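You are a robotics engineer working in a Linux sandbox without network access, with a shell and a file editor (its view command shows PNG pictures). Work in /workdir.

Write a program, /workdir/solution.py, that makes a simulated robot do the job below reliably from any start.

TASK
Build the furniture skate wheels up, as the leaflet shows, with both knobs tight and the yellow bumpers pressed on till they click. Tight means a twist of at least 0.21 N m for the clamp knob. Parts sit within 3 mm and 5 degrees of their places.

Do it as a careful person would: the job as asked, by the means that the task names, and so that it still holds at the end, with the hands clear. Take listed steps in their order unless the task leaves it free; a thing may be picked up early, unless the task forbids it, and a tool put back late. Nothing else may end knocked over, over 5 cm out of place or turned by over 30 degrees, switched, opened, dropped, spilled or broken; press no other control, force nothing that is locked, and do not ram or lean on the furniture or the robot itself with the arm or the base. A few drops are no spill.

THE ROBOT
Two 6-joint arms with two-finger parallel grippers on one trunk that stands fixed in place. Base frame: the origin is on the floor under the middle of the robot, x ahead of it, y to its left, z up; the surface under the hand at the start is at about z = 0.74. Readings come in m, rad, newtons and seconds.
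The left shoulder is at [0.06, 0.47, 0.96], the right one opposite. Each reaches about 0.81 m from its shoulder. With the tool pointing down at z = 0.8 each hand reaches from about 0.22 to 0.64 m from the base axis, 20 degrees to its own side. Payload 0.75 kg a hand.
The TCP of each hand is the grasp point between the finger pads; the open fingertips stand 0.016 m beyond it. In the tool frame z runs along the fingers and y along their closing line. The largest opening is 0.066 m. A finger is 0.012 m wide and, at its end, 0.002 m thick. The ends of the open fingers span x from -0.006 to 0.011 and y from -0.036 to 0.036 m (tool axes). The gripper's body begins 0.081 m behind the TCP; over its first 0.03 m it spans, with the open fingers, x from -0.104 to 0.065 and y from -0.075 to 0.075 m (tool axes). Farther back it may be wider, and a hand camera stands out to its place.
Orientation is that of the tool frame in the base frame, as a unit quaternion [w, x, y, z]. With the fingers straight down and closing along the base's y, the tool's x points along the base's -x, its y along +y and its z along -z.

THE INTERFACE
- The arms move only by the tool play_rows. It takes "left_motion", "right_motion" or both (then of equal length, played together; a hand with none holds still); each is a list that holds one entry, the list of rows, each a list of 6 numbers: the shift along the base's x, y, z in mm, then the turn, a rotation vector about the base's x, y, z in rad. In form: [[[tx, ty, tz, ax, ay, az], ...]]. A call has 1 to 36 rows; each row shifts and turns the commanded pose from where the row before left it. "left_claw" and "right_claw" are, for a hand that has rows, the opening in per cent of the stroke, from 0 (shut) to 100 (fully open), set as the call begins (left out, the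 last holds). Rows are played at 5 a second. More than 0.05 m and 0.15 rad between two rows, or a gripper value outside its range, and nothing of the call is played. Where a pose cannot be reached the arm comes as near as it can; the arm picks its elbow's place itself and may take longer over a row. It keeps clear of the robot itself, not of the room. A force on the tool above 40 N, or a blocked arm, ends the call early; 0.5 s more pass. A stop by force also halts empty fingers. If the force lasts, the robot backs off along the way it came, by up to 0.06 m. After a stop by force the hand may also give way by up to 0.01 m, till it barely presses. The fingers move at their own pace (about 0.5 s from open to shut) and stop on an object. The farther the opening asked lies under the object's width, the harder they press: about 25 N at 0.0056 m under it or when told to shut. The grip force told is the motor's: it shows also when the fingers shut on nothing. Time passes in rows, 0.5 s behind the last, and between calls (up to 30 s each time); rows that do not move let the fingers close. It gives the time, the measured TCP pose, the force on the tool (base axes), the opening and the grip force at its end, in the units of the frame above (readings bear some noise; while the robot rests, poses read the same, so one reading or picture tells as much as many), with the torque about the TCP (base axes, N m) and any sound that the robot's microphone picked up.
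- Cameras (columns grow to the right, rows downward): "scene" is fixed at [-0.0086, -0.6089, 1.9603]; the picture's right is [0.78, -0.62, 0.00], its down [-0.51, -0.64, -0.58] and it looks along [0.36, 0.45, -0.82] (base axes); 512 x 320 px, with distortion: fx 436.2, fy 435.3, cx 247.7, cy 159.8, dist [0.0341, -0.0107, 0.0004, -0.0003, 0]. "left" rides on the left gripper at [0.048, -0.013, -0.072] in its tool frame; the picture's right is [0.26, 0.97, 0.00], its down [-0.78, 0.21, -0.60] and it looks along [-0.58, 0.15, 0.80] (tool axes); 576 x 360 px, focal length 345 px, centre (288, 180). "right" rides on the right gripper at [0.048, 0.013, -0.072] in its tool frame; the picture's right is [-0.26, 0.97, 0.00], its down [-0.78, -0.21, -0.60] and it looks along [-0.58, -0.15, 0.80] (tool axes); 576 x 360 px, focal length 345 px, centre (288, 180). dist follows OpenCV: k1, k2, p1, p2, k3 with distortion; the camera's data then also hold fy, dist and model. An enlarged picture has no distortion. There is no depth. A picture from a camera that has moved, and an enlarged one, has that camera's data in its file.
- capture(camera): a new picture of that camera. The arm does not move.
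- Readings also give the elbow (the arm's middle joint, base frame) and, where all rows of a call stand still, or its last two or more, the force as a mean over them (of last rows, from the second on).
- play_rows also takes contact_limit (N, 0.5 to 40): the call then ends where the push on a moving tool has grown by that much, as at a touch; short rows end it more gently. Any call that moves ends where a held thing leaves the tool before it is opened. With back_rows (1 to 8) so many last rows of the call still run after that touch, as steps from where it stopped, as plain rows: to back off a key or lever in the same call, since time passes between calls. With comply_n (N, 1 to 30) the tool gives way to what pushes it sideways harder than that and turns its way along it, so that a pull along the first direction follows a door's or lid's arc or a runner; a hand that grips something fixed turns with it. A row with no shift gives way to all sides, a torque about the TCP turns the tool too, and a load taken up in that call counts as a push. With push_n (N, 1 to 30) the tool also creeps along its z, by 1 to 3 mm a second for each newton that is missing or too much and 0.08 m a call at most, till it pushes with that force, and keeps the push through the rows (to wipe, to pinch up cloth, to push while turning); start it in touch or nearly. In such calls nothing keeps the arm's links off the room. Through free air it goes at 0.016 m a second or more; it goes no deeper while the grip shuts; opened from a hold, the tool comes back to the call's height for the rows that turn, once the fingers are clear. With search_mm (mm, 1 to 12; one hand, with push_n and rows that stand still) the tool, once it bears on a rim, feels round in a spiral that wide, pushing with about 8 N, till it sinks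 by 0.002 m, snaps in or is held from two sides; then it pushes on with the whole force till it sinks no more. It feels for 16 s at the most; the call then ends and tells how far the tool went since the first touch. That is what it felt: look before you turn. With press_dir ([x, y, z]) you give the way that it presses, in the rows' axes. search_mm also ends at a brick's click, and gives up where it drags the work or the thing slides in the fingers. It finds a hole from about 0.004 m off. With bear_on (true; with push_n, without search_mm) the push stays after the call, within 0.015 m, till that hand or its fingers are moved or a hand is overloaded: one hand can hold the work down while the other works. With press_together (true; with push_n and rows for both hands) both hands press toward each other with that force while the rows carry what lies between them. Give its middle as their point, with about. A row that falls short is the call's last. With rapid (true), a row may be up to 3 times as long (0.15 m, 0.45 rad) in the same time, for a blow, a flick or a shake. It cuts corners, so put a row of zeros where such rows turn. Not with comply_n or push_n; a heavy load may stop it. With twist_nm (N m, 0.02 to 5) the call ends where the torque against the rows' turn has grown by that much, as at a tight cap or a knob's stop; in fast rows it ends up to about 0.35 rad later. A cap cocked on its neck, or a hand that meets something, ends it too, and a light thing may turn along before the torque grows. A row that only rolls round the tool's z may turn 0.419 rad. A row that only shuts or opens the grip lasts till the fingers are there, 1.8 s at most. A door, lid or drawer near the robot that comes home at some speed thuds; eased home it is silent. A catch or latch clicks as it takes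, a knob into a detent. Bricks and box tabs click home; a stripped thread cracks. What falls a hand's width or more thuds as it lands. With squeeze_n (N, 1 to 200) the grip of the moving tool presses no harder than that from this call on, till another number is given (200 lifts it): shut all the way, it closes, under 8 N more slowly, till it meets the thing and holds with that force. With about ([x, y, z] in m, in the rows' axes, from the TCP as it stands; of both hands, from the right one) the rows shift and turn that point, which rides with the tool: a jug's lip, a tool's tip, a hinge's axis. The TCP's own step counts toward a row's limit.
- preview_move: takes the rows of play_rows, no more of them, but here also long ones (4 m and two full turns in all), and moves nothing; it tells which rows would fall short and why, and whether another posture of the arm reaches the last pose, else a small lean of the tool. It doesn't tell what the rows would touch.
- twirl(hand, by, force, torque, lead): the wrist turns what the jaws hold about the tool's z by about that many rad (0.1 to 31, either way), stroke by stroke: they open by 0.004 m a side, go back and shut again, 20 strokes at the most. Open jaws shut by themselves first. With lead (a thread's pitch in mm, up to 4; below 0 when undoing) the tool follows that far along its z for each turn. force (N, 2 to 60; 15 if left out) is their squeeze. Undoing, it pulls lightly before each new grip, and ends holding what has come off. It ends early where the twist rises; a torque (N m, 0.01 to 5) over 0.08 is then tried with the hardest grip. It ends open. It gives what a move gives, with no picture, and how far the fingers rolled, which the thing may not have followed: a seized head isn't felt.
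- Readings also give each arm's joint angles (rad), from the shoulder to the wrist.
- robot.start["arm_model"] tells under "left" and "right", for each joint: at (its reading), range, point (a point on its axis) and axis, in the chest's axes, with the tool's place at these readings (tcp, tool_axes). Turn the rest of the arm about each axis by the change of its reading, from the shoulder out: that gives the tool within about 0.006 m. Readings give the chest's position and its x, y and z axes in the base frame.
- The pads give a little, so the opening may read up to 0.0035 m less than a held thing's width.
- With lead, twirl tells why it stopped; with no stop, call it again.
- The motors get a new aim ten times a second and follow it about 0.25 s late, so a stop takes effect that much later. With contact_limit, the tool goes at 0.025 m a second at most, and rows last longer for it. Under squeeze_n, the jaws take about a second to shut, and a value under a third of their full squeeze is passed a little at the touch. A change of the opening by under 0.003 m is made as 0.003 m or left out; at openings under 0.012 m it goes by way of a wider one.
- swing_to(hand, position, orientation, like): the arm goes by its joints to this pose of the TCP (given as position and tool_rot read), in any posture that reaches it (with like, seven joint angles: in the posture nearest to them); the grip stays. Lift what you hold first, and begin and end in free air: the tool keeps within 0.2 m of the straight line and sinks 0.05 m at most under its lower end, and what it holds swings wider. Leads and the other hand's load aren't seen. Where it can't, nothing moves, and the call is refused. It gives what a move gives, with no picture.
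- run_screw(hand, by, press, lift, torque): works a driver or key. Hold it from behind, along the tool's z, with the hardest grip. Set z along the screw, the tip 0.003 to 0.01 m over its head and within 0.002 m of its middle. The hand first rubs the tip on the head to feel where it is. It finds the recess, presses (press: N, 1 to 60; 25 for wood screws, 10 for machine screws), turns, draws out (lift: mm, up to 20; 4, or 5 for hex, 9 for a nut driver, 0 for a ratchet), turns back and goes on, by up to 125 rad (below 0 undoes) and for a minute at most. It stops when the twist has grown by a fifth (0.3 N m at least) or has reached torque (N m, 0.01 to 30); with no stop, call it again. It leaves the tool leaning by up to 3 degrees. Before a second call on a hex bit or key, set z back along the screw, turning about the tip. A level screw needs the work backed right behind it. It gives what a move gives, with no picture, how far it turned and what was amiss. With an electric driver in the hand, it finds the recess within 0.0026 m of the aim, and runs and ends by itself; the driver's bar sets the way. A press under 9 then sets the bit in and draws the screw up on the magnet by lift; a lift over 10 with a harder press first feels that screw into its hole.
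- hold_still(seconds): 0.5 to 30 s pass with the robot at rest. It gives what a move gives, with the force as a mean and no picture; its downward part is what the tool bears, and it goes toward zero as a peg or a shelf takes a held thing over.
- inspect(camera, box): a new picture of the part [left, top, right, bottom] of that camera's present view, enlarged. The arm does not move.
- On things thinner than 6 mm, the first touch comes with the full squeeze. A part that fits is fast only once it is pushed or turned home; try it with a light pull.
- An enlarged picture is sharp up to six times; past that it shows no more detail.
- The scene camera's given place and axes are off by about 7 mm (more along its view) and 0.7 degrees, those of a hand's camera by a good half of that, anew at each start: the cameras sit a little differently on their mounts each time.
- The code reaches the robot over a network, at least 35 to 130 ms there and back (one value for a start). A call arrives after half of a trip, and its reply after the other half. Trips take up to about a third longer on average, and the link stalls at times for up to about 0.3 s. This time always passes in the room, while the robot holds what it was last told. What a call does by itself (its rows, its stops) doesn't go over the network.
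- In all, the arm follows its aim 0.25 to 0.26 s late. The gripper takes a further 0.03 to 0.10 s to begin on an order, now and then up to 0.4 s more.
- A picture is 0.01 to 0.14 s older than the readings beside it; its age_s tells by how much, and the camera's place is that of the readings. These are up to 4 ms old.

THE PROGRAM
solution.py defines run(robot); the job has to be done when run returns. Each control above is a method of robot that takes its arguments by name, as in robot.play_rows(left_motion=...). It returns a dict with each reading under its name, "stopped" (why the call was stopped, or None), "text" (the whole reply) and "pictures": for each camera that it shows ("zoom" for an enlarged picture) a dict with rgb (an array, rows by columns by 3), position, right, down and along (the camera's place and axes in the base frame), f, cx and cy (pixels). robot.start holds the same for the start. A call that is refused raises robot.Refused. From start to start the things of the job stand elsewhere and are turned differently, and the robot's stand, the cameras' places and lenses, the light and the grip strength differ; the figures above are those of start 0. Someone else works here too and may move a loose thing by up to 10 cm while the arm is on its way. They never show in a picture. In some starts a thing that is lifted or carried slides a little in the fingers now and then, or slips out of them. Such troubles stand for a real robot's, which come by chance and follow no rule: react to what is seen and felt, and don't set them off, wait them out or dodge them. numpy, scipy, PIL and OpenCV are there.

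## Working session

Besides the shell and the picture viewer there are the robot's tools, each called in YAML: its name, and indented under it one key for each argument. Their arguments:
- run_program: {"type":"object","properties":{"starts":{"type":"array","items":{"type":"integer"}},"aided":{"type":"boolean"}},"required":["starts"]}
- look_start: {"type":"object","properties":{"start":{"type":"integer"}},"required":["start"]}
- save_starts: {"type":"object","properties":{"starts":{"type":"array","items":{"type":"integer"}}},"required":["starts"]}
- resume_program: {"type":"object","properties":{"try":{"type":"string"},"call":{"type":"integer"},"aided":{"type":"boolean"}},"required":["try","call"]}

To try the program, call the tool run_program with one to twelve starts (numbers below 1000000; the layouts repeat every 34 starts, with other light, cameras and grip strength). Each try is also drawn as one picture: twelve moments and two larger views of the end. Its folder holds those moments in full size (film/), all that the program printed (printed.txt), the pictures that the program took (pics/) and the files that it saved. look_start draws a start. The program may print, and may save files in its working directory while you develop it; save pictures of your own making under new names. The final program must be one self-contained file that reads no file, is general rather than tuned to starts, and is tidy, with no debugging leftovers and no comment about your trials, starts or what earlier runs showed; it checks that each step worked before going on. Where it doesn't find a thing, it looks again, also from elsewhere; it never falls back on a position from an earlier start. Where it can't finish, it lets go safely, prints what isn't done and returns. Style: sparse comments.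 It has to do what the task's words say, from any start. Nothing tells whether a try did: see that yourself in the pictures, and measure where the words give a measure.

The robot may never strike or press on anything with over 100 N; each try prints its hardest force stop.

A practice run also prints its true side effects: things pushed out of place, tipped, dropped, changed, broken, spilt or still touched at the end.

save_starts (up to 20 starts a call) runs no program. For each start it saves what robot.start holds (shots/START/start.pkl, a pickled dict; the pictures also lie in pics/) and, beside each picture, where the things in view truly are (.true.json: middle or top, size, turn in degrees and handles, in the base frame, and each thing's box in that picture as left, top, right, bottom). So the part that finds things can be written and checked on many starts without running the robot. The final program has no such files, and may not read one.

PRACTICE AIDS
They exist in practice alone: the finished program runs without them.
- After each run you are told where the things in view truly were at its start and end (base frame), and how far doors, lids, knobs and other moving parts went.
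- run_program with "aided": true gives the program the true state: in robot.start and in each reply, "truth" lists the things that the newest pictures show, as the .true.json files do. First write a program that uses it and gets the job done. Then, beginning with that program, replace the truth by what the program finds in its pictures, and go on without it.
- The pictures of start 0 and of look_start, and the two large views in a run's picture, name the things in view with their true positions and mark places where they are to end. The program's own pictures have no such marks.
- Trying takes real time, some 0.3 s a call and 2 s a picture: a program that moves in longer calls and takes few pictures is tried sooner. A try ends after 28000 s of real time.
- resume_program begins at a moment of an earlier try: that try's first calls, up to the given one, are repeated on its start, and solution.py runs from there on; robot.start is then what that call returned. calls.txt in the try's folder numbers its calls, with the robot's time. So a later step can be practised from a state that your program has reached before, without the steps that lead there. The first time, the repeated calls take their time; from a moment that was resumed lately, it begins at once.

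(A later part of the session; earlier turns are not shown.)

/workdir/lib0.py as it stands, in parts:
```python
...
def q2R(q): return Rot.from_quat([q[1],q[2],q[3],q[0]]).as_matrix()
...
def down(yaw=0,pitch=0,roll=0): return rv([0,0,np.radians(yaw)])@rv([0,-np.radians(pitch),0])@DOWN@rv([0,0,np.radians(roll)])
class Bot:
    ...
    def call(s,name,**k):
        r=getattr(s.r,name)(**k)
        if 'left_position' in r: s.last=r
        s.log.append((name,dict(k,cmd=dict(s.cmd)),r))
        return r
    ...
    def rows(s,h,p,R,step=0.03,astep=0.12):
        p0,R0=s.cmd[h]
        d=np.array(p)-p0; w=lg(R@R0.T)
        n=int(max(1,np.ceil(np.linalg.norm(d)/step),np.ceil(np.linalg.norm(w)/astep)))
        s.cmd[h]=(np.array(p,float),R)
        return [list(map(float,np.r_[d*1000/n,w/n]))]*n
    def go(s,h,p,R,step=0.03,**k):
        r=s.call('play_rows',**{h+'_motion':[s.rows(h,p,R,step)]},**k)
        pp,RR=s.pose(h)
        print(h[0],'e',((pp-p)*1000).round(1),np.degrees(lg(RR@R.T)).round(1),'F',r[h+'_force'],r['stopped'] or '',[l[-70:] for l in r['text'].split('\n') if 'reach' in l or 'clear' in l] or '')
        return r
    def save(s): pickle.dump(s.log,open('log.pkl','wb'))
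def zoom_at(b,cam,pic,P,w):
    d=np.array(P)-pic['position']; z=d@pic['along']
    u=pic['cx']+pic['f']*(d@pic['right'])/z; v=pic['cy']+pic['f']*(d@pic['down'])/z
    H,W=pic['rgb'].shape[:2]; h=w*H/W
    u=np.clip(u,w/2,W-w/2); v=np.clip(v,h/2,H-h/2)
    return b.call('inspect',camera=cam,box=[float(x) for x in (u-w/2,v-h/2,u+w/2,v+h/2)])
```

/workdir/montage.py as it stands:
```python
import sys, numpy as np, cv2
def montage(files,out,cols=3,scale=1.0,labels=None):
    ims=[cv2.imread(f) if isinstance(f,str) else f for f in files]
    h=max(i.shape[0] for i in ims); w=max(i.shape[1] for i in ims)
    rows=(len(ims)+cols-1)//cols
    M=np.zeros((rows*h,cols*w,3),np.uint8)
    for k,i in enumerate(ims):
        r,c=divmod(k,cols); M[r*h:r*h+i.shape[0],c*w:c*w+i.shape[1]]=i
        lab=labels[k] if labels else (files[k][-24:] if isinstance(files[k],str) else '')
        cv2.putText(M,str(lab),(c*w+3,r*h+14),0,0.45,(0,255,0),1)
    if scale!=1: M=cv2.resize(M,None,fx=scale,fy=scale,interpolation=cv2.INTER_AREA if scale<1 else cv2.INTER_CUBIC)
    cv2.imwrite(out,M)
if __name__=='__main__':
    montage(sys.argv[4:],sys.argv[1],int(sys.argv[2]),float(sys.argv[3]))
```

```bash
cd /workdir; R=$(ls -d runs/*|tail -1); cat $R/printed.txt | head -40; ls $R/pics/*.png | tail -n +4|tr '\n' ' '; python3 montage.py v/m.png 3 1 $(ls $R/pics/*.png | tail -n +4 | head -9)
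```

```text
l e [ 1.6 -1.7  5. ] [-0.6  0.2  0.3] F [9.8, -0.9, 1.1]  
r e [ 1.1 -2.3  5. ] [ 0.8 -0.3  0.1] F [-0.1, 0.3, 4.2]  
r e [-4.9 -3.9 -1.3] [0.5 0.5 0.2] F [-10.5, -9.9, -1.1]  
l e [-1.2  4.5  0.7] [ 0.   1.5 -0.4] F [-9.1, 3.7, -0.3]  
r e [-4.2 -2.1 -0.9] [ 0.   1.6 -0.3] F [-11.5, -9.4, -1.2]  
r e [-1.  -2.4 -5.2] [ 0.   0.7 -0.2] F [2.4, 1.1, -1.8]  
l e [-1.8 -2.7  1.1] [-1.   0.5 -0.3] F [-0.6, 0.5, -5.3]  
r e [-4.8 -1.  -1.9] [ 0.2  0.3 -0.3] F [-15.0, -10.9, -2.1]  
r e [ -3.9  -2.4 -15.4] [-0.5  2.1 -0.1] F [15.4, 12.9, -2.8]  
r e [-2.5 -5.1  0. ] [ 0.3 -0.1  0.2] F [-5.9, -4.5, 1.6]  
r e [ -6.5  -3.8 -18.2] [-0.3  2.1  0.1] F [15.4, 10.8, -5.0]  
r e [-5.1 -2.2 -1.9] [-0.1  1.5  0.2] F [-15.4, -8.8, -0.9]  
steps
r e [ -3.8  -2.4 -14.5] [-0.3  1.8  0.4] F [13.1, 9.2, -4.1]  
r e [ -5.7  -2.4 -14.4] [-0.3  1.7  0.6] F [4.0, 3.8, -3.3]  
r e [ -7.5  -2.5 -14.2] [-0.4  1.6  0.7] F [0.5, 1.1, -3.7]  
r e [ -7.3  -3.3 -12.1] [-0.3  1.6  0.6] F [-6.9, -4.3, -1.8]  
r e [ -7.9  -3.2 -10.2] [-0.1  1.5  0.7] F [-7.2, -6.3, -0.3]  
r e [-5.2 -3.6 -9.9] [-0.1  1.5  0.7] F [1.7, 1.8, -0.7]  
r e [-3.2 -3.6 -9.8] [-0.1  1.5  0.7] F [9.6, 7.2, -1.4]  
r e [ -3.3  -4.4 -12.5] [-0.3  1.7  0.4] F [12.4, 9.3, -3.3]  
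r e [ -3.1  -3.9 -14.4] [-0.3  1.7  0.4] F [13.8, 9.2, -3.8]  
r e [ -3.9  -3.9 -17. ] [-0.5  1.9  0.5] F [13.9, 9.6, -6.0]  
r e [ -3.9  -4.7 -17. ] [-0.5  1.9  0.5] F [14.3, 10.2, -5.2]  
r e [ -3.9  -3.7 -17.4] [-0.5  1.9  0.5] F [14.6, 10.2, -5.8]  
r e [ -4.5  -4.1 -17.7] [-0.5  1.9  0.5] F [14.5, 10.3, -5.5]  
r e [ -6.5  -4.1 -17.6] [-0.5  1.9  0.5] F [9.6, 7.4, -6.2]  
r e [ -8.7  -4.3 -17.2] [-0.7  2.   0.7] F [-3.2, -1.8, -5.2]  
r e [ -7.8  -3.4 -13.5] [-0.4  1.6  0.7] F [-5.6, -3.4, -2.9]  
r e [ -7.   -2.3 -10.1] [-0.3  1.4  0.8] F [-8.0, -4.2, -2.1]  
r e [-5.9 -3.7 -8.2] [-0.2  1.2  0.7] F [-8.5, -6.6, -0.7]  
r e [-4.4 -4.3 -5.5] [0.1 1.1 0.4] F [-9.7, -7.8, 0.3]  
r e [-4.7 -3.9 -3.8] [0.2 1.  0.5] F [-11.7, -8.6, 0.9]  
r e [-4.4 -5.6 -3.3] [0.2 1.  0.5] F [-11.0, -8.3, 2.6]  
r e [-4.3 -3.5 -3.3] [0.2 1.  0.5] F [-5.8, -5.2, 2.8]  
r e [-4.  -1.3 -3. ] [0.3 0.8 0.5] F [4.0, 3.0, 2.0]  
r e [-3.9 -1.2 -4.9] [0.1 0.9 0.8] F [5.3, 4.7, 1.0]  
r e [-5.  -0.1 -6.4] [-0.   1.   0.8] F [7.2, 5.7, 0.4]  
r e [-4.1 -0.9 -8. ] [0.  1.1 0.7] F [8.3, 5.9, -0.9]  
r e [-4.1 -1.2 -9.4] [-0.1  1.3  0.7] F [8.5, 6.8, -1.3]  
runs/006_start1/pics/004_zoom.png runs/006_start1/pics/005_zoom.png runs/006_start1/pics/006_zoom.png runs/006_start1/pics/007_zoom.png runs/006_start1/pics/009_zoom.png runs/006_start1/pics/012_left.png runs/006_start1/pics/014_left.png runs/006_start1/pics/017_left.png runs/006_start1/pics/018_right.png runs/006_start1/pics/021_right.png runs/006_start1/pics/024_right.png runs/006_start1/pics/026_right.png runs/006_start1/pics/029_right.png runs/006_start1/pics/031_right.png 
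```

View /workdir/v/m.png

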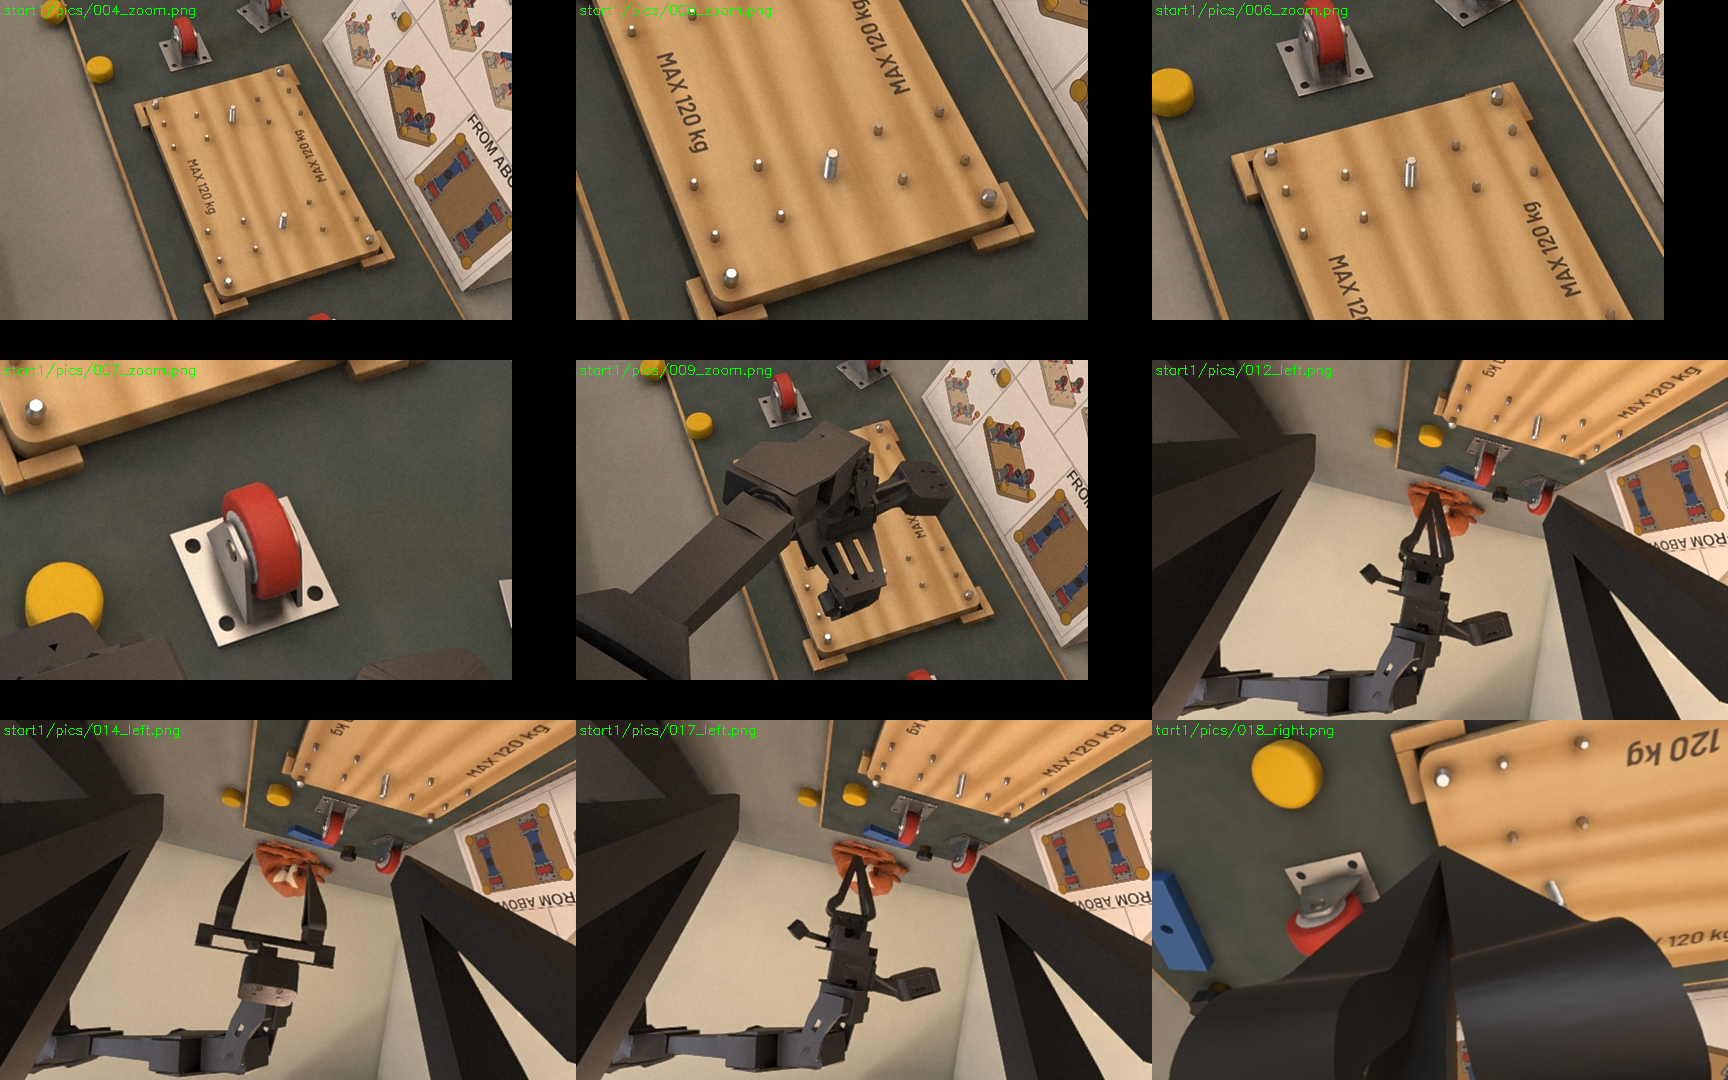

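```bash
cd /workdir; cat > kin.py <<'E'
from lib0 import *
SH={'left':np.array([0.06,0.47,0.96]),'right':np.array([0.06,-0.47,0.96])}
SG={'left':np.array([-1,1,1,-1,1,-1.]),'right':np.ones(6)}
L1=np.hypot(0.05955,0.3); A1=np.arctan2(0.05955,0.3); L2=0.3; L3=0.1997
def rz(a): c,s=np.cos(a),np.sin(a); return np.array([[c,-s,0],[s,c,0],[0,0,1]])
def ry(a): c,s=np.cos(a),np.sin(a); return np.array([[c,0,s],[0,1,0],[-s,0,c]])
def fk(h,q,full=False):
    R1=rz(q[0]); R2=R1@ry(q[1]); e=SH[h]+R2@[0.05955,0,0.3]; R3=R2@ry(q[2]); w=e+R3@[0,0,L2]
    R4=R3@rz(q[3]); R5=R4@ry(q[4]); R=R5@rz(q[5]); p=w+R@[0,0,L3]
    if full: return p,R,[SH[h],SH[h],e,w,w,w],[R1[:,2],R2[:,1],R3[:,1],R4[:,2],R5[:,1],R[:,2]]
    return p,R
def ik(h,p,R):
    w=p-R[:,2]*L3-SH[h]; r=np.hypot(w[0],w[1]); d=np.linalg.norm(w)
    q1=np.arctan2(w[1],w[0]); c=np.clip((d*d-L1*L1-L2*L2)/(2*L1*L2),-1,1); b=np.arccos(c)
    q2=np.arctan2(r,w[2])-np.arctan2(L2*np.sin(b),L1+L2*c)-A1; q3=b+A1
    M=(rz(q1)@ry(q2+q3)).T@R
    return np.array([q1,q2,q3,np.arctan2(M[1,2],M[0,2]),np.arccos(np.clip(M[2,2],-1,1)),np.arctan2(M[2,1],-M[2,0])])
def jq(r,h): return np.array(r[h+'_joint angles'])[[0,1,3,4,5,6]]*SG[h]
def jac(h,q):
    p,R,P,A=fk(h,q,True)
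    return np.array([np.r_[np.cross(a,p-o),a] for o,a in zip(P,A)]).T
E
cat > t.py <<'E'
from kin import *
log=pickle.load(open('runs/006_start1/log.pkl','rb'))
h='right';qp=None
for n,k,r in log[12:]:
    if n=='play_rows' and 'right_motion' in k:
        qc=ik(h,*k['cmd'][h]); q=ik(h,np.array(r['right_position']),q2R(r['right_tool_rot'])); q=jq(r,h)
        tau=jac(h,q).T@np.r_[r['right_force'],r['right_wrist_torque']]
        if qp is not None: print('dc',' '.join('%4.0f'%x for x in (qc-qp)*1000),'|e',' '.join('%3.0f'%x for x in (q-qc)*1000),'|t',' '.join('%5.2f'%x for x in tau), r['time'])
        qp=qc
E
python3 t.py
```

```text
dc  -15  255 -461    0  207  -15 |e   2 -20  44   9 -20   5 |t  0.47  2.23  4.68  0.10  3.61  0.03 25.3
dc  -18 -134  373  -13 -501 -623 |e  -5  25   2  18   8 -11 |t  0.56 -0.36 -4.74  0.08 -3.63 -0.04 27.2
dc   29  154 -174   13  282  634 |e  -4 -26  49   2 -28  -9 |t  0.15  0.02  1.61 -0.10  1.42 -0.04 29.2
dc  -31  -73  206 -186 -544 -271 |e  -4  19  19  25  -4 -16 |t -0.06  0.34 -4.05 -0.05 -2.98  0.08 30.9
dc -100    1 -162  325  458 -1298 |e  -2  -1   6  11  19  -9 |t  0.80  2.15  4.95 -0.17  3.38 -0.02 33.5
dc   86  -75  297 -164 -632  930 |e  -6  21   2  39   7 -37 |t -0.26  0.52 -3.42  0.04 -2.24  0.06 35.8
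dc   -2    5  -10    2    5   -4 |e  -4  16  12  33   1 -35 |t  0.41  1.39 -0.42  0.04 -0.51 -0.01 36.6
dc   -2    5  -10    2    5   -4 |e  -1  11  22  30  -4 -34 |t  0.39  1.90  0.80 -0.01 -0.03 -0.06 37.4
dc   -2    5  -10    2    5   -4 |e  -3   5  25  30  -6 -33 |t  0.38  1.94  2.99  0.00  1.37 -0.04 38.2
dc   -2    5  -10    2    5   -4 |e  -2   0  30  30  -7 -32 |t -0.50  1.19  2.87 -0.19  1.46 -0.06 39.1
dc    2   -5   10   -2   -5    4 |e  -6   5  18  34   0 -38 |t  0.35  0.23 -0.38 -0.04 -0.23 -0.09 39.9
dc    2   -5   10   -2   -5    4 |e  -8  10   8  36   5 -42 |t  0.12 -0.47 -3.02  0.01 -1.73 -0.01 40.7
dc    2   -5   10   -2   -5    4 |e  -9  15   9  37   4 -40 |t  0.10  0.16 -3.50  0.13 -2.19  0.07 41.6
dc    2   -5   10   -2   -5    4 |e -10  20   6  37   3 -39 |t -0.48  0.31 -3.67  0.03 -2.31  0.09 42.4
dc    2   -5   10   -2   -5    4 |e  -8  25   7  36   3 -40 |t -0.31  1.50 -3.07  0.00 -2.19  0.03 43.2
dc    2   -5   10   -2   -5    4 |e  -9  23  10  37   2 -41 |t -0.20  0.91 -3.61  0.07 -2.39  0.08 44.0
dc    2   -5   10   -2   -4    4 |e  -8  26   5  35   1 -40 |t -0.35  1.24 -3.48  0.06 -2.36  0.09 44.8
dc    2   -5   10   -2   -4    4 |e  -7  24  10  37   0 -38 |t -0.29  1.04 -3.62  0.06 -2.39  0.08 45.6
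dc   -2    5  -10    2    4   -4 |e  -4  19  19  34  -4 -34 |t  0.10  1.95 -1.82  0.03 -1.62  0.01 46.5
dc   -2    5  -10    2    4   -4 |e  -2  12  27  32  -5 -34 |t  0.33  3.32  2.75 -0.07  0.86 -0.09 47.3
dc   -2    5  -10    2    5   -4 |e  -1   7  27  30  -6 -35 |t  0.39  2.38  2.91 -0.07  1.20 -0.08 48.1
dc   -2    5  -10    2    5   -4 |e  -1   2  23  30  -4 -34 |t  0.85  2.22  3.39  0.04  1.56 -0.06 49.0
dc    3    4   -7   -3    4    5 |e  -6  -2  26  35  -5 -39 |t -0.15  1.59  3.45 -0.03  1.74 -0.00 49.8
dc    3    4   -7   -3    4    5 |e  -7  -6  24  35  -4 -37 |t -0.32  1.12  3.54  0.03  1.89  0.06 50.6
dc    3    4   -7   -3    4    5 |e  -7 -10  25  33  -4 -35 |t  0.01  1.01  3.96  0.11  2.21  0.09 51.4
dc    3    4   -8   -3    4    5 |e -10 -14  31  36  -7 -40 |t -0.11  0.06  3.28  0.11  2.09  0.10 52.2
dc   -3   -4    8    3   -4   -5 |e  -7  -8  24  33  -4 -35 |t -0.45 -0.62  1.51 -0.02  1.19  0.05 53.0
dc   -3   -4    7    3   -4   -5 |e  -3  -4  16  30  -2 -30 |t  0.05 -1.62 -2.07  0.03 -0.85 -0.01 53.9
dc   -3   -4    7    3   -4   -5 |e  -2   0  16  31  -2 -35 |t  0.42 -1.26 -2.35 -0.04 -1.10 -0.09 54.7
dc   -3   -4    7    3   -4   -5 |e  -1   4  11  30   0 -32 |t  0.22 -1.21 -2.84 -0.10 -1.45 -0.10 55.5
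dc   -3   -4    7    3   -3   -5 |e  -3   8   9  31  -0 -34 |t -0.05 -0.49 -2.62 -0.10 -1.42 -0.08 56.3
dc   -3   -4    7    3   -3   -5 |e  -4  12   8  33   1 -36 |t  0.33 -0.40 -2.76 -0.03 -1.55 -0.07 57.1
dc   -3   -4    7    3   -3   -5 |e  -4  13   9  32  -1 -36 |t  0.61  0.25 -2.78  0.02 -1.70 -0.08 58.0
dc   -3   -4    7    3   -3   -5 |e  -0  17   8  31   1 -33 |t  0.77  0.39 -3.33  0.00 -2.06 -0.13 58.8
dc    3    4   -7   -3    3    5 |e  -6  13  16  33  -3 -38 |t -0.59  0.79 -1.61 -0.11 -1.14  0.01 59.6
dc    3    4   -7   -3    3    5 |e  -9  10  23  36  -6 -41 |t -0.14  1.37 -0.44  0.06 -0.47  0.06 60.4
dc    3    4   -7   -3    3    5 |e -10   6  29  38  -7 -41 |t -0.42  2.61  2.93  0.02  1.16  0.07 61.2
dc    3    4   -7   -3    3    5 |e -10   2  25  39  -6 -41 |t -0.04  1.32  2.93  0.07  1.44  0.06 62.0
dc    0   -3   -1    0    5   -0 |e  -6   5  24  35  -6 -37 |t -0.46  1.62  3.18  0.03  1.55  0.09 62.9
dc    0   -3   -1    0    5   -0 |e  -6   9  25  35  -6 -37 |t -0.31  2.64  3.15  0.04  1.29  0.07 63.7
dc    0   -3   -1    0    5   -0 |e  -6  12  26  34  -7 -37 |t -0.69  2.47  1.80 -0.03  0.48  0.06 64.5
dc    0   -3   -1    0    5   -0 |e  -6  13  22  34  -4 -37 |t -0.28  2.76  2.76  0.07  1.03  0.08 65.3
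dc    0    3    1   -0   -5    0 |e  -6  10  20  34   0 -37 |t -0.33  1.50  0.61 -0.01  0.16  0.05 66.1
dc    0    3    1   -0   -5    0 |e  -6   7  19  35  -1 -37 |t -0.28  0.48 -0.72  0.07 -0.45  0.09 67.0
dc    0    3    1   -0   -5    0 |e  -6   3  18  35  -3 -35 |t -0.63 -0.26 -1.67 -0.00 -0.89  0.08 67.8
dc    0    3    1   -0   -5    0 |e  -6   0  16  34   1 -35 |t -0.04  0.53  0.64  0.12  0.42  0.09 68.6
dc    0    3    1   -0   -5    0 |e  -6  -3  15  34   5 -36 |t -0.02 -0.60  0.17  0.15  0.35  0.12 69.4
dc    0    3    1   -0   -5    0 |e  -6  -6  14  34   2 -36 |t -0.26 -1.23 -0.73  0.01 -0.04  0.03 70.2
dc    0    3    1   -0   -4    0 |e  -6 -10  13  34   3 -36 |t -0.04 -2.03 -0.47 -0.00  0.28  0.00 71.1
dc    0    3    1   -0   -4    0 |e  -6  -9  12  35   2 -36 |t -0.51 -2.07 -0.82 -0.07  0.07  0.01 71.9
dc    0   -3   -1    0    4   -0 |e  -6  -6  13  34  -2 -36 |t  0.16 -1.37 -1.03  0.11 -0.39  0.06 72.7
dc    0   -3   -1    0    4   -0 |e  -6  -2  14  34  -5 -36 |t  0.02 -0.57 -0.67  0.10 -0.42  0.06 73.5
dc    0   -3   -1    0    5   -0 |e  -6   1  15  34  -2 -36 |t  0.20  0.18  1.38  0.08  0.70  0.03 74.3
dc    0   -3   -1    0    5   -0 |e  -6   4  16  34  -4 -35 |t -0.53  1.20  1.04 -0.01  0.26  0.06 75.2
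```

```bash
cd /workdir; cat > exp.py <<'E'
def run(robot):
    b=Bot(robot); sc=robot.start['pictures']['scene']
    def both(pl,Rl,pr,Rr):
        a=b.rows('left',pl,Rl,0.04); c=b.rows('right',pr,Rr,0.04); n=max(len(a),len(c))
        a=[list(np.array(a[0])*len(a)/n)]*n; c=[list(np.array(c[0])*len(c)/n)]*n
        b.call('play_rows',left_motion=[a],right_motion=[c])
    both([0.30,0.50,1.05],down(0),[0.30,-0.50,1.05],down(0))
    b.call('capture',camera='scene')
    for y in (-0.35,0,0.35): zoom_at(b,'scene',sc,[0.55,y,0.76],200)
    both([0.42,0.33,1.03],down(0,-12),[0.42,-0.33,1.03],down(0,-12))
    b.call('capture',camera='left'); b.call('capture',camera='right')
    both([0.46,0.16,0.93],down(-30,0),[0.46,-0.16,0.93],down(30,0))
    b.call('capture',camera='left'); b.call('capture',camera='right')
    T=[t for t in b.log[2][2]['truth'] if t.get('tilt',0)>10]
    for t in T[:2]:
        h='left' if t['centre'][1]>0 else 'right'
        c=np.array(t['centre']); az=np.degrees(np.arctan2(c[1]-(0.47 if h=='left' else -0.47),c[0]-0.06))
        yaws=[az] if t['tilt']<60 else [az-80,az,az+80]
        for y in yaws:
            R=down(y,15 if c[0]>0.62 else 0)
            b.go(h,c-R[:,2]*0.07+[0,0,0.01],R)
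            r=b.call('capture',camera=h)
    b.save()
E
cat lib0.py exp.py > solution.py
```

```text
(no output)
```

run_program:
  starts: [4,14,12,23,6,29]
  aided: true

```text
start 4: the program ran to its end; ended at 16 s after 17 calls; force stops 0; side effects: none; picture: runs/007_start4/film.png
truly, at the start (base frame, m): castor middle [0.52, 0.165, 0.775], turned -90.0 degrees; castor middle [0.52, 0.324, 0.775], turned 24.0 degrees; castor middle [0.52, -0.305, 0.775], turned -90.0 degrees; castor middle [0.621, -0.321, 0.775], turned -80.0 degrees; keeper bar middle [0.68, 0.168, 0.76], turned 8.0 degrees; keeper bar middle [0.673, -0.435, 0.76], turned 157.0 degrees; corner bumper middle [0.43, 0.155, 0.764], turned 90.0 degrees; corner bumper middle [0.398, 0.212, 0.764], turned -54.0 degrees; corner bumper middle [0.43, -0.295, 0.764], turned 90.0 degrees; corner bumper middle [0.36, -0.308, 0.757], turned 98.0 degrees; clamp knob middle [0.646, 0.301, 0.767], turned -96.0 degrees; clamp knob middle [0.596, -0.46, 0.767], turned -30.0 degrees; castor wheel middle [0.52, 0.165, 0.788], turned to -0.0 degrees (shut 0.0, open 360.0); skate deck middle [0.535, -0.07, 0.777], turned -90.0 degrees; castor wheel middle [0.52, -0.305, 0.788], turned to -0.0 degrees (shut 0.0, open 360.0); skate job board middle [0.535, -0.07, 0.752], turned -90.0 degrees
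truly, at the end (base frame, m): castor middle [0.52, 0.165, 0.775], turned -90.0 degrees; castor middle [0.52, 0.324, 0.775], turned 24.0 degrees; castor middle [0.52, -0.305, 0.775], turned -90.0 degrees; keeper bar middle [0.68, 0.168, 0.76], turned 8.0 degrees; corner bumper middle [0.43, 0.155, 0.764], turned 90.0 degrees; corner bumper middle [0.398, 0.212, 0.764], turned -54.0 degrees; corner bumper middle [0.43, -0.295, 0.764], turned 90.0 degrees; corner bumper middle [0.36, -0.308, 0.757], turned 98.0 degrees; clamp knob middle [0.646, 0.301, 0.767], turned -96.0 degrees; castor wheel middle [0.52, 0.165, 0.788], turned to -0.0 degrees (shut 0.0, open 360.0); castor wheel middle [0.52, 0.324, 0.788], turned to 0.0 degrees (shut 0.0, open 360.0); skate deck middle [0.535, -0.07, 0.777], turned -90.0 degrees; skate job board middle [0.535, -0.07, 0.752], turned -90.0 degrees; orange t-shirt middle [0.521, -0.67, 0.772], its own corners (two of the hem, then the upper outer ends) [[0.436, -0.685, 0.742], [0.513, -0.667, 0.741], [0.569, -0.769, 0.741], [0.464, -0.597, 0.741]], the middle of its top edge [0.611, -0.698, 0.742], 20% lying open; skate leaflet middle [0.815, -0.07, 0.873], turned -90.0 degrees
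truly, parts that move: castor wheel turns from 0 (shut) to 360 (open) degrees: -0 at the start, -0 to -0 on the way, -0 at the end; castor wheel turns from 0 (shut) to 360 (open) degrees: -0 at the start, -0 to -0 on the way, -0 at the end; castor wheel turns from 0 (shut) to 360 (open) degrees: 0 at the start, 0 to 0 on the way, 0 at the end; castor wheel turns from 0 (shut) to 360 (open) degrees: -0 at the start, -0 to -0 on the way, -0 at the end
r e [-1.1 -1.1 -2.1] [-1.1  0.5  0.2] F [9.2, 6.1, -3.3]  
r e [-3.  -1.8 -1.5] [ 0.   0.8 -0.1] F [4.0, 1.9, -1.9]  
r e [-3.5 -2.3  0.8] [-0.   1.7 -0.1] F [-5.9, -2.2, 0.3]

start 14: the program ran to its end; ended at 19 s after 19 calls; force stops 0; side effects: none; picture: runs/007_start14/film.png
truly, at the start (base frame, m): castor middle [0.52, 0.265, 0.775], turned -90.0 degrees; castor middle [0.582, 0.359, 0.775], turned -83.0 degrees; castor middle [0.685, -0.307, 0.775], turned -30.0 degrees; castor middle [0.549, -0.373, 0.775], turned 7.0 degrees; keeper bar middle [0.651, 0.365, 0.76], turned 3.0 degrees; keeper bar middle [0.58, -0.241, 0.76], turned -179.0 degrees; corner bumper middle [0.369, 0.271, 0.758], turned -9.0 degrees; corner bumper middle [0.381, 0.332, 0.764], turned -135.0 degrees; corner bumper middle [0.356, -0.188, 0.75], turned 142.0 degrees; corner bumper middle [0.383, -0.271, 0.764], turned 115.0 degrees; clamp knob middle [0.565, 0.446, 0.767], turned 153.0 degrees; clamp knob middle [0.62, -0.455, 0.755], turned -176.0 degrees; skate deck middle [0.535, 0.03, 0.777], turned -90.0 degrees; castor wheel middle [0.52, 0.265, 0.788], turned to 0.0 degrees (shut 0.0, open 360.0); skate job board middle [0.535, 0.03, 0.752], turned -90.0 degrees; castor wheel middle [0.549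, -0.373, 0.788], turned to 0.0 degrees (shut 0.0, open 360.0)
truly, at the end (base frame, m): castor middle [0.52, 0.265, 0.775], turned -90.0 degrees; castor middle [0.582, 0.359, 0.775], turned -83.0 degrees; castor middle [0.685, -0.307, 0.775], turned -30.0 degrees; castor middle [0.549, -0.373, 0.775], turned 7.0 degrees; keeper bar middle [0.651, 0.365, 0.76], turned 3.0 degrees; keeper bar middle [0.58, -0.241, 0.76], turned -179.0 degrees; corner bumper middle [0.369, 0.271, 0.758], turned -9.0 degrees; corner bumper middle [0.381, 0.332, 0.764], turned -135.0 degrees; corner bumper middle [0.356, -0.188, 0.75], turned 142.0 degrees; corner bumper middle [0.383, -0.271, 0.764], turned 115.0 degrees; clamp knob middle [0.565, 0.446, 0.767], turned 153.0 degrees; clamp knob middle [0.62, -0.455, 0.755], turned -176.0 degrees; castor wheel middle [0.549, -0.373, 0.788], turned to 0.0 degrees (shut 0.0, open 360.0); orange t-shirt middle [0.521, -0.571, 0.772], its own corners (two of the hem, then the upper outer ends) [[0.436, -0.585, 0.742], [0.513, -0.567, 0.741], [0.569, -0.669, 0.741], [0.464, -0.497, 0.741]], the middle of its top edge [0.611, -0.599, 0.742], 20% lying open; castor wheel middle [0.52, 0.265, 0.788], turned to 0.0 degrees (shut 0.0, open 360.0); castor wheel middle [0.685, -0.307, 0.788], turned to -0.0 degrees (shut 0.0, open 360.0)
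truly, parts that move: castor wheel turns from 0 (shut) to 360 (open) degrees: 0 at the start, 0 to 0 on the way, 0 at the end; castor wheel turns from 0 (shut) to 360 (open) degrees: 0 at the start, 0 to 0 on the way, 0 at the end; castor wheel turns from 0 (shut) to 360 (open) degrees: -0 at the start, -0 to -0 on the way, -0 at the end; castor wheel turns from 0 (shut) to 360 (open) degrees: -0 at the start, -0 to -0 on the way, -0 at the end
l e [-3.7  1.2  0.1] [-0.1  1.3  0.1] F [7.5, -5.0, -4.3]  
r e [-3.8 -0.7 -0.5] [-0.7  0.1  0.2] F [-17.3, -0.8, 0.5]  
r e [-2.8  1.5 -0.1] [ 0.5  0.2 -0. ] F [-2.4, 0.4, 1.4]  
r e [-3.   0.4 -0.6] [ 0.9  1.6 -0.1] F [-9.6, 0.1, 0.7]

start 12: the program ran to its end; ended at 12 s after 15 calls; force stops 0; side effects: none; picture: runs/007_start12/film.png
truly, at the start (base frame, m): castor middle [0.52, 0.165, 0.775], turned -90.0 degrees; castor middle [0.634, 0.326, 0.775], turned 171.0 degrees; castor middle [0.514, -0.317, 0.775], turned -173.0 degrees; castor middle [0.595, -0.373, 0.775], turned -172.0 degrees; keeper bar middle [0.701, 0.211, 0.755], turned 8.0 degrees; keeper bar middle [0.645, -0.513, 0.759], turned -58.0 degrees; corner bumper middle [0.43, 0.155, 0.764], turned 90.0 degrees; corner bumper middle [0.357, 0.202, 0.75], turned 97.0 degrees; corner bumper middle [0.423, -0.312, 0.764], turned 132.0 degrees; corner bumper middle [0.452, -0.391, 0.764], turned -175.0 degrees; clamp knob middle [0.61, 0.187, 0.767], turned 12.0 degrees; clamp knob middle [0.678, -0.427, 0.767], turned -47.0 degrees; castor wheel middle [0.514, -0.317, 0.788], turned to -0.0 degrees (shut 0.0, open 360.0); castor wheel middle [0.595, -0.373, 0.788], turned to 0.0 degrees (shut 0.0, open 360.0); towel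 middle [0.522, 0.586, 0.761], its own corners [[0.486, 0.559, 0.743], [0.572, 0.481, 0.743], [0.551, 0.742, 0.745], [0.388, 0.587, 0.744]], 30% lying open; orange t-shirt middle [0.521, -0.671, 0.772], its own corners (two of the hem, then the upper outer ends) [[0.436, -0.685, 0.742], [0.513, -0.667, 0.741], [0.569, -0.769, 0.741], [0.464, -0.597, 0.741]], the middle of its top edge [0.611, -0.699, 0.742], 20% lying open
truly, at the end (base frame, m): castor middle [0.52, 0.165, 0.775], turned -90.0 degrees; castor middle [0.634, 0.326, 0.775], turned 171.0 degrees; castor middle [0.514, -0.317, 0.775], turned -173.0 degrees; castor middle [0.595, -0.373, 0.775], turned -172.0 degrees; keeper bar middle [0.701, 0.211, 0.755], turned 8.0 degrees; keeper bar middle [0.645, -0.513, 0.759], turned -58.0 degrees; corner bumper middle [0.43, 0.155, 0.764], turned 90.0 degrees; corner bumper middle [0.357, 0.202, 0.75], turned 97.0 degrees; corner bumper middle [0.423, -0.312, 0.764], turned 132.0 degrees; corner bumper middle [0.452, -0.391, 0.764], turned -175.0 degrees; clamp knob middle [0.61, 0.187, 0.767], turned 12.0 degrees; clamp knob middle [0.678, -0.427, 0.767], turned -47.0 degrees; castor wheel middle [0.634, 0.326, 0.788], turned to -0.0 degrees (shut 0.0, open 360.0); castor wheel middle [0.595, -0.373, 0.788], turned to 0.0 degrees (shut 0.0, open 360.0); castor wheel middle [0.52, 0.165, 0.788], turned to -0.0 degrees (shut 0.0, open 360.0); orange t-shirt middle [0.521, -0.671, 0.772], its own corners (two of the hem, then the upper outer ends) [[0.436, -0.685, 0.742], [0.513, -0.667, 0.741], [0.569, -0.769, 0.741], [0.464, -0.597, 0.741]], the middle of its top edge [0.611, -0.699, 0.742], 20% lying open
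truly, parts that move: castor wheel turns from 0 (shut) to 360 (open) degrees: -0 at the start, -0 to -0 on the way, -0 at the end; castor wheel turns from 0 (shut) to 360 (open) degrees: 0 at the start, 0 to 0 on the way, 0 at the end; castor wheel turns from 0 (shut) to 360 (open) degrees: -0 at the start, -0 to -0 on the way, -0 at the end; castor wheel turns from 0 (shut) to 360 (open) degrees: -0 at the start, -0 to -0 on the way, -0 at the end
l e [-35.   -7.4  23.9] [ 1.3  1.5 -0.7] F [-13.6, 5.9, 8.0]  ['t 2 at its end (1 is at the shoulder); short by 0.013 m and 0.017 rad)']
r e [-6.3 -1.2 -2.1] [0.1 0.5 0.1] F [-8.4, 0.8, 3.4]

start 23: the program ran to its end; ended at 7 s after 11 calls; force stops 0; side effects: none; picture: runs/007_start23/film.png
truly, at the start (base frame, m): castor middle [0.52, 0.115, 0.775], turned -90.0 degrees; castor middle [0.595, 0.309, 0.775], turned -82.0 degrees; castor middle [0.532, -0.354, 0.775], turned 93.0 degrees; castor middle [0.63, -0.355, 0.775], turned -90.0 degrees; keeper bar middle [0.608, 0.209, 0.76], turned -177.0 degrees; keeper bar middle [0.656, -0.535, 0.76], turned -104.0 degrees; corner bumper middle [0.446, 0.101, 0.764], turned -27.0 degrees; corner bumper middle [0.485, 0.26, 0.764], turned -134.0 degrees; corner bumper middle [0.439, -0.342, 0.764], turned 90.0 degrees; corner bumper middle [0.355, -0.403, 0.757], turned 104.0 degrees; clamp knob middle [0.669, 0.198, 0.767], turned 48.0 degrees; clamp knob middle [0.67, -0.437, 0.767], turned 96.0 degrees; castor wheel middle [0.52, 0.115, 0.788], turned to -0.0 degrees (shut 0.0, open 360.0); skate deck middle [0.535, -0.12, 0.777], turned -90.0 degrees; castor wheel middle [0.532, -0.354, 0.788], turned to 0.0 degrees (shut 0.0,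 open 360.0); skate job board middle [0.535, -0.12, 0.752], turned -90.0 degrees
truly, at the end (base frame, m): castor middle [0.52, 0.115, 0.775], turned -90.0 degrees; castor middle [0.595, 0.309, 0.775], turned -82.0 degrees; castor middle [0.532, -0.354, 0.775], turned 93.0 degrees; castor middle [0.63, -0.355, 0.775], turned -90.0 degrees; keeper bar middle [0.608, 0.209, 0.76], turned -177.0 degrees; corner bumper middle [0.446, 0.101, 0.764], turned -27.0 degrees; corner bumper middle [0.485, 0.26, 0.764], turned -134.0 degrees; corner bumper middle [0.439, -0.342, 0.764], turned 90.0 degrees; clamp knob middle [0.669, 0.198, 0.767], turned 48.0 degrees; castor wheel middle [0.52, 0.115, 0.788], turned to -0.0 degrees (shut 0.0, open 360.0); skate deck middle [0.535, -0.12, 0.777], turned -90.0 degrees; skate job board middle [0.535, -0.12, 0.752], turned -90.0 degrees; castor wheel middle [0.595, 0.309, 0.788], turned to -0.0 degrees (shut 0.0, open 360.0); castor wheel middle [0.532, -0.354, 0.788], turned to 0.0 degrees (shut 0.0, open 360.0); castor wheel middle [0.63, -0.355, 0.788], turned to -0.0 degrees (shut 0.0, open 360.0); skate leaflet middle [0.806, -0.116, 0.873], turned -89.0 degrees
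truly, parts that move: castor wheel turns from 0 (shut) to 360 (open) degrees: -0 at the start, -0 to -0 on the way, -0 at the end; castor wheel turns from 0 (shut) to 360 (open) degrees: 0 at the start, 0 to 0 on the way, 0 at the end; castor wheel turns from 0 (shut) to 360 (open) degrees: -0 at the start, -0 to -0 on the way, -0 at the end; castor wheel turns from 0 (shut) to 360 (open) degrees: -0 at the start, -0 to -0 on the way, -0 at the end

start 6: the program ran to its end; ended at 6 s after 11 calls; force stops 0; side effects: none; picture: runs/007_start6/film.png
truly, at the start (base frame, m): castor middle [0.62, 0.315, 0.775], turned -90.0 degrees; castor middle [0.779, 0.427, 0.775], turned 60.0 degrees; castor middle [0.62, -0.155, 0.775], turned -90.0 degrees; castor middle [0.604, -0.359, 0.775], turned -84.0 degrees; keeper bar middle [0.665, 0.405, 0.76], turned -90.0 degrees; keeper bar middle [0.698, -0.227, 0.76], turned 75.0 degrees; corner bumper middle [0.432, 0.322, 0.75], turned 143.0 degrees; corner bumper middle [0.539, 0.434, 0.764], turned 4.0 degrees; corner bumper middle [0.493, -0.152, 0.764], turned 165.0 degrees; corner bumper middle [0.535, -0.299, 0.764], turned -169.0 degrees; clamp knob middle [0.635, 0.511, 0.767], turned 122.0 degrees; clamp knob middle [0.73, -0.297, 0.767], turned -7.0 degrees; castor wheel middle [0.62, -0.155, 0.788], turned to -0.0 degrees (shut 0.0, open 360.0); castor wheel middle [0.62, 0.315, 0.788], turned to -0.0 degrees (shut 0.0, open 360.0)
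truly, at the end (base frame, m): castor middle [0.62, 0.315, 0.775], turned -90.0 degrees; castor middle [0.779, 0.427, 0.775], turned 60.0 degrees; castor middle [0.62, -0.155, 0.775], turned -90.0 degrees; castor middle [0.604, -0.359, 0.775], turned -84.0 degrees; keeper bar middle [0.665, 0.405, 0.76], turned -90.0 degrees; keeper bar middle [0.698, -0.227, 0.76], turned 75.0 degrees; corner bumper middle [0.432, 0.322, 0.75], turned 143.0 degrees; corner bumper middle [0.539, 0.434, 0.764], turned 4.0 degrees; corner bumper middle [0.493, -0.152, 0.764], turned 165.0 degrees; corner bumper middle [0.535, -0.299, 0.764], turned -169.0 degrees; clamp knob middle [0.635, 0.511, 0.767], turned 122.0 degrees; clamp knob middle [0.73, -0.297, 0.767], turned -7.0 degrees; castor wheel middle [0.62, -0.155, 0.788], turned to -0.0 degrees (shut 0.0, open 360.0); skate deck middle [0.635, 0.08, 0.777], turned -90.0 degrees; castor wheel middle [0.62, 0.315, 0.788], turned to -0.0 degrees (shut 0.0, open 360.0); skate job board middle [0.635, 0.08, 0.752], turned -90.0 degrees
truly, parts that move: castor wheel turns from 0 (shut) to 360 (open) degrees: -0 at the start, -0 to -0 on the way, -0 at the end; castor wheel turns from 0 (shut) to 360 (open) degrees: -0 at the start, -0 to -0 on the way, -0 at the end; castor wheel turns from 0 (shut) to 360 (open) degrees: -0 at the start, -0 to -0 on the way, -0 at the end; castor wheel turns from 0 (shut) to 360 (open) degrees: -0 at the start, -0 to -0 on the way, -0 at the end

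start 29: the program ran to its end; ended at 19 s after 19 calls; force stops 0; side effects: none; picture: runs/007_start29/film.png
truly, at the start (base frame, m): castor middle [0.57, 0.265, 0.775], turned -90.0 degrees; castor middle [0.651, 0.264, 0.775], turned -75.0 degrees; castor middle [0.711, -0.384, 0.775], turned -153.0 degrees; castor middle [0.68, -0.205, 0.775], turned -90.0 degrees; keeper bar middle [0.555, 0.377, 0.76], turned 34.0 degrees; keeper bar middle [0.752, -0.29, 0.757], turned -124.0 degrees; corner bumper middle [0.407, 0.243, 0.757], turned -97.0 degrees; corner bumper middle [0.382, 0.319, 0.75], turned 152.0 degrees; corner bumper middle [0.509, -0.39, 0.764], turned -90.0 degrees; corner bumper middle [0.532, -0.288, 0.764], turned -69.0 degrees; clamp knob middle [0.655, 0.42, 0.767], turned -139.0 degrees; clamp knob middle [0.581, -0.216, 0.767], turned -36.0 degrees; castor wheel middle [0.57, 0.265, 0.788], turned to -0.0 degrees (shut 0.0, open 360.0); skate deck middle [0.585, 0.03, 0.777], turned -90.0 degrees; skate job board middle [0.585, 0.03, 0.752], turned -90.0 degrees; castor wheel middle [0.68, -0.205, 0.788], turned to -0.0 degrees (shut 0.0, open 360.0)
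truly, at the end (base frame, m): castor middle [0.57, 0.265, 0.775], turned -90.0 degrees; castor middle [0.651, 0.264, 0.775], turned -75.0 degrees; castor middle [0.711, -0.384, 0.775], turned -153.0 degrees; castor middle [0.68, -0.205, 0.775], turned -90.0 degrees; keeper bar middle [0.555, 0.377, 0.76], turned 34.0 degrees; keeper bar middle [0.752, -0.29, 0.757], turned -124.0 degrees; corner bumper middle [0.407, 0.243, 0.757], turned -97.0 degrees; corner bumper middle [0.382, 0.319, 0.75], turned 152.0 degrees; corner bumper middle [0.509, -0.39, 0.764], turned -90.0 degrees; corner bumper middle [0.532, -0.288, 0.764], turned -69.0 degrees; clamp knob middle [0.655, 0.42, 0.767], turned -139.0 degrees; clamp knob middle [0.581, -0.216, 0.767], turned -36.0 degrees; castor wheel middle [0.68, -0.205, 0.788], turned to -0.0 degrees (shut 0.0, open 360.0); castor wheel middle [0.711, -0.384, 0.788], turned to 0.0 degrees (shut 0.0, open 360.0); castor wheel middle [0.57, 0.265, 0.788], turned to -0.0 degrees (shut 0.0, open 360.0); castor wheel middle [0.651, 0.264, 0.788], turned to -0.0 degrees (shut 0.0, open 360.0)
truly, parts that move: castor wheel turns from 0 (shut) to 360 (open) degrees: -0 at the start, -0 to -0 on the way, -0 at the end; castor wheel turns from 0 (shut) to 360 (open) degrees: -0 at the start, -0 to -0 on the way, -0 at the end; castor wheel turns from 0 (shut) to 360 (open) degrees: -0 at the start, -0 to -0 on the way, -0 at the end; castor wheel turns from 0 (shut) to 360 (open) degrees: -0 at the start, -0 to -0 on the way, -0 at the end; castor wheel turns from 0 (shut) to 360 (open) degrees: 0 at the start, 0 to 0 on the way, 0 at the end
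r e [-70.2  29.9  22.6] [-0.8  3.5  3.8] F [-6.1, -2.2, 2.8]  ['nt 2 at its end (1 is at the shoulder); short by 0.02 m and 0.017 rad)']
l e [-4.4  2.1 -4.7] [0.8 2.7 0.2] F [9.7, -7.2, -3.0]  
l e [-3.4  3.7 -5.2] [-0.   1.4 -0.4] F [7.7, -5.4, -3.8]  
l e [-3.3  3.6 -4.6] [ 0.6  0.4 -0.1] F [9.1, -5.6, -3.0]
```

```bash
cd /workdir; ls -ld --time-style=full-iso runs/*; for r in $(ls -d runs/*|tail -6); do ls $r/pics/*.png | wc -l; done
```

```text
drwxr-xr-x 3 agent agent 4096 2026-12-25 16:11:06.518014480 +0000 runs/002_start1
drwxr-xr-x 4 agent agent 4096 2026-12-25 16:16:53.281998907 +0000 runs/004_start11
drwxr-xr-x 4 agent agent 4096 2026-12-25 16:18:58.841993269 +0000 runs/005_start11
drwxr-xr-x 4 agent agent 4096 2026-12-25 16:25:33.897975527 +0000 runs/006_start1
drwxr-xr-x 4 agent agent 4096 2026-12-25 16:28:22.509967955 +0000 runs/007_start12
drwxr-xr-x 4 agent agent 4096 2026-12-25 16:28:40.329967155 +0000 runs/007_start14
drwxr-xr-x 4 agent agent 4096 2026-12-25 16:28:57.705966374 +0000 runs/007_start23
drwxr-xr-x 4 agent agent 4096 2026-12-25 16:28:42.693967048 +0000 runs/007_start29
drwxr-xr-x 4 agent agent 4096 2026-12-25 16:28:28.833967671 +0000 runs/007_start4
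drwxr-xr-x 4 agent agent 4096 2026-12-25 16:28:58.013966360 +0000 runs/007_start6
13
15
11
15
14
11
```

```bash
cd /workdir; a=($(ls runs/007_start4/pics/*.png | tail -n +4)); b=($(ls runs/007_start14/pics/*.png | tail -n +4)); echo ${#a[@]} ${#b[@]}; python3 montage.py v/m.png 3 1 ${a[@]:0:9} ${b[@]:8:3}; for s in 4 14; do cat runs/007_start$s/calls.txt | tr '\n' ';'; echo; done
```

```text
11 12
1 2.8 s play_rows;2 2.9 s capture;3 2.9 s inspect;4 3.0 s inspect;5 3.1 s inspect;6 5.0 s play_rows;7 5.0 s capture;8 5.1 s capture;9 6.8 s play_rows;10 6.9 s capture;11 7.0 s capture;12 10.0 s play_rows;13 10.0 s capture;14 13.0 s play_rows;15 13.1 s capture;16 16.0 s play_rows;17 16.1 s capture;
1 2.6 s play_rows;2 2.7 s capture;3 2.8 s inspect;4 2.9 s inspect;5 2.9 s inspect;6 4.7 s play_rows;7 4.8 s capture;8 4.9 s capture;9 6.7 s play_rows;10 6.8 s capture;11 6.9 s capture;12 8.7 s play_rows;13 8.8 s capture;14 12.6 s play_rows;15 12.7 s capture;16 15.7 s play_rows;17 15.7 s capture;18 18.7 s play_rows;19 18.8 s capture;
```

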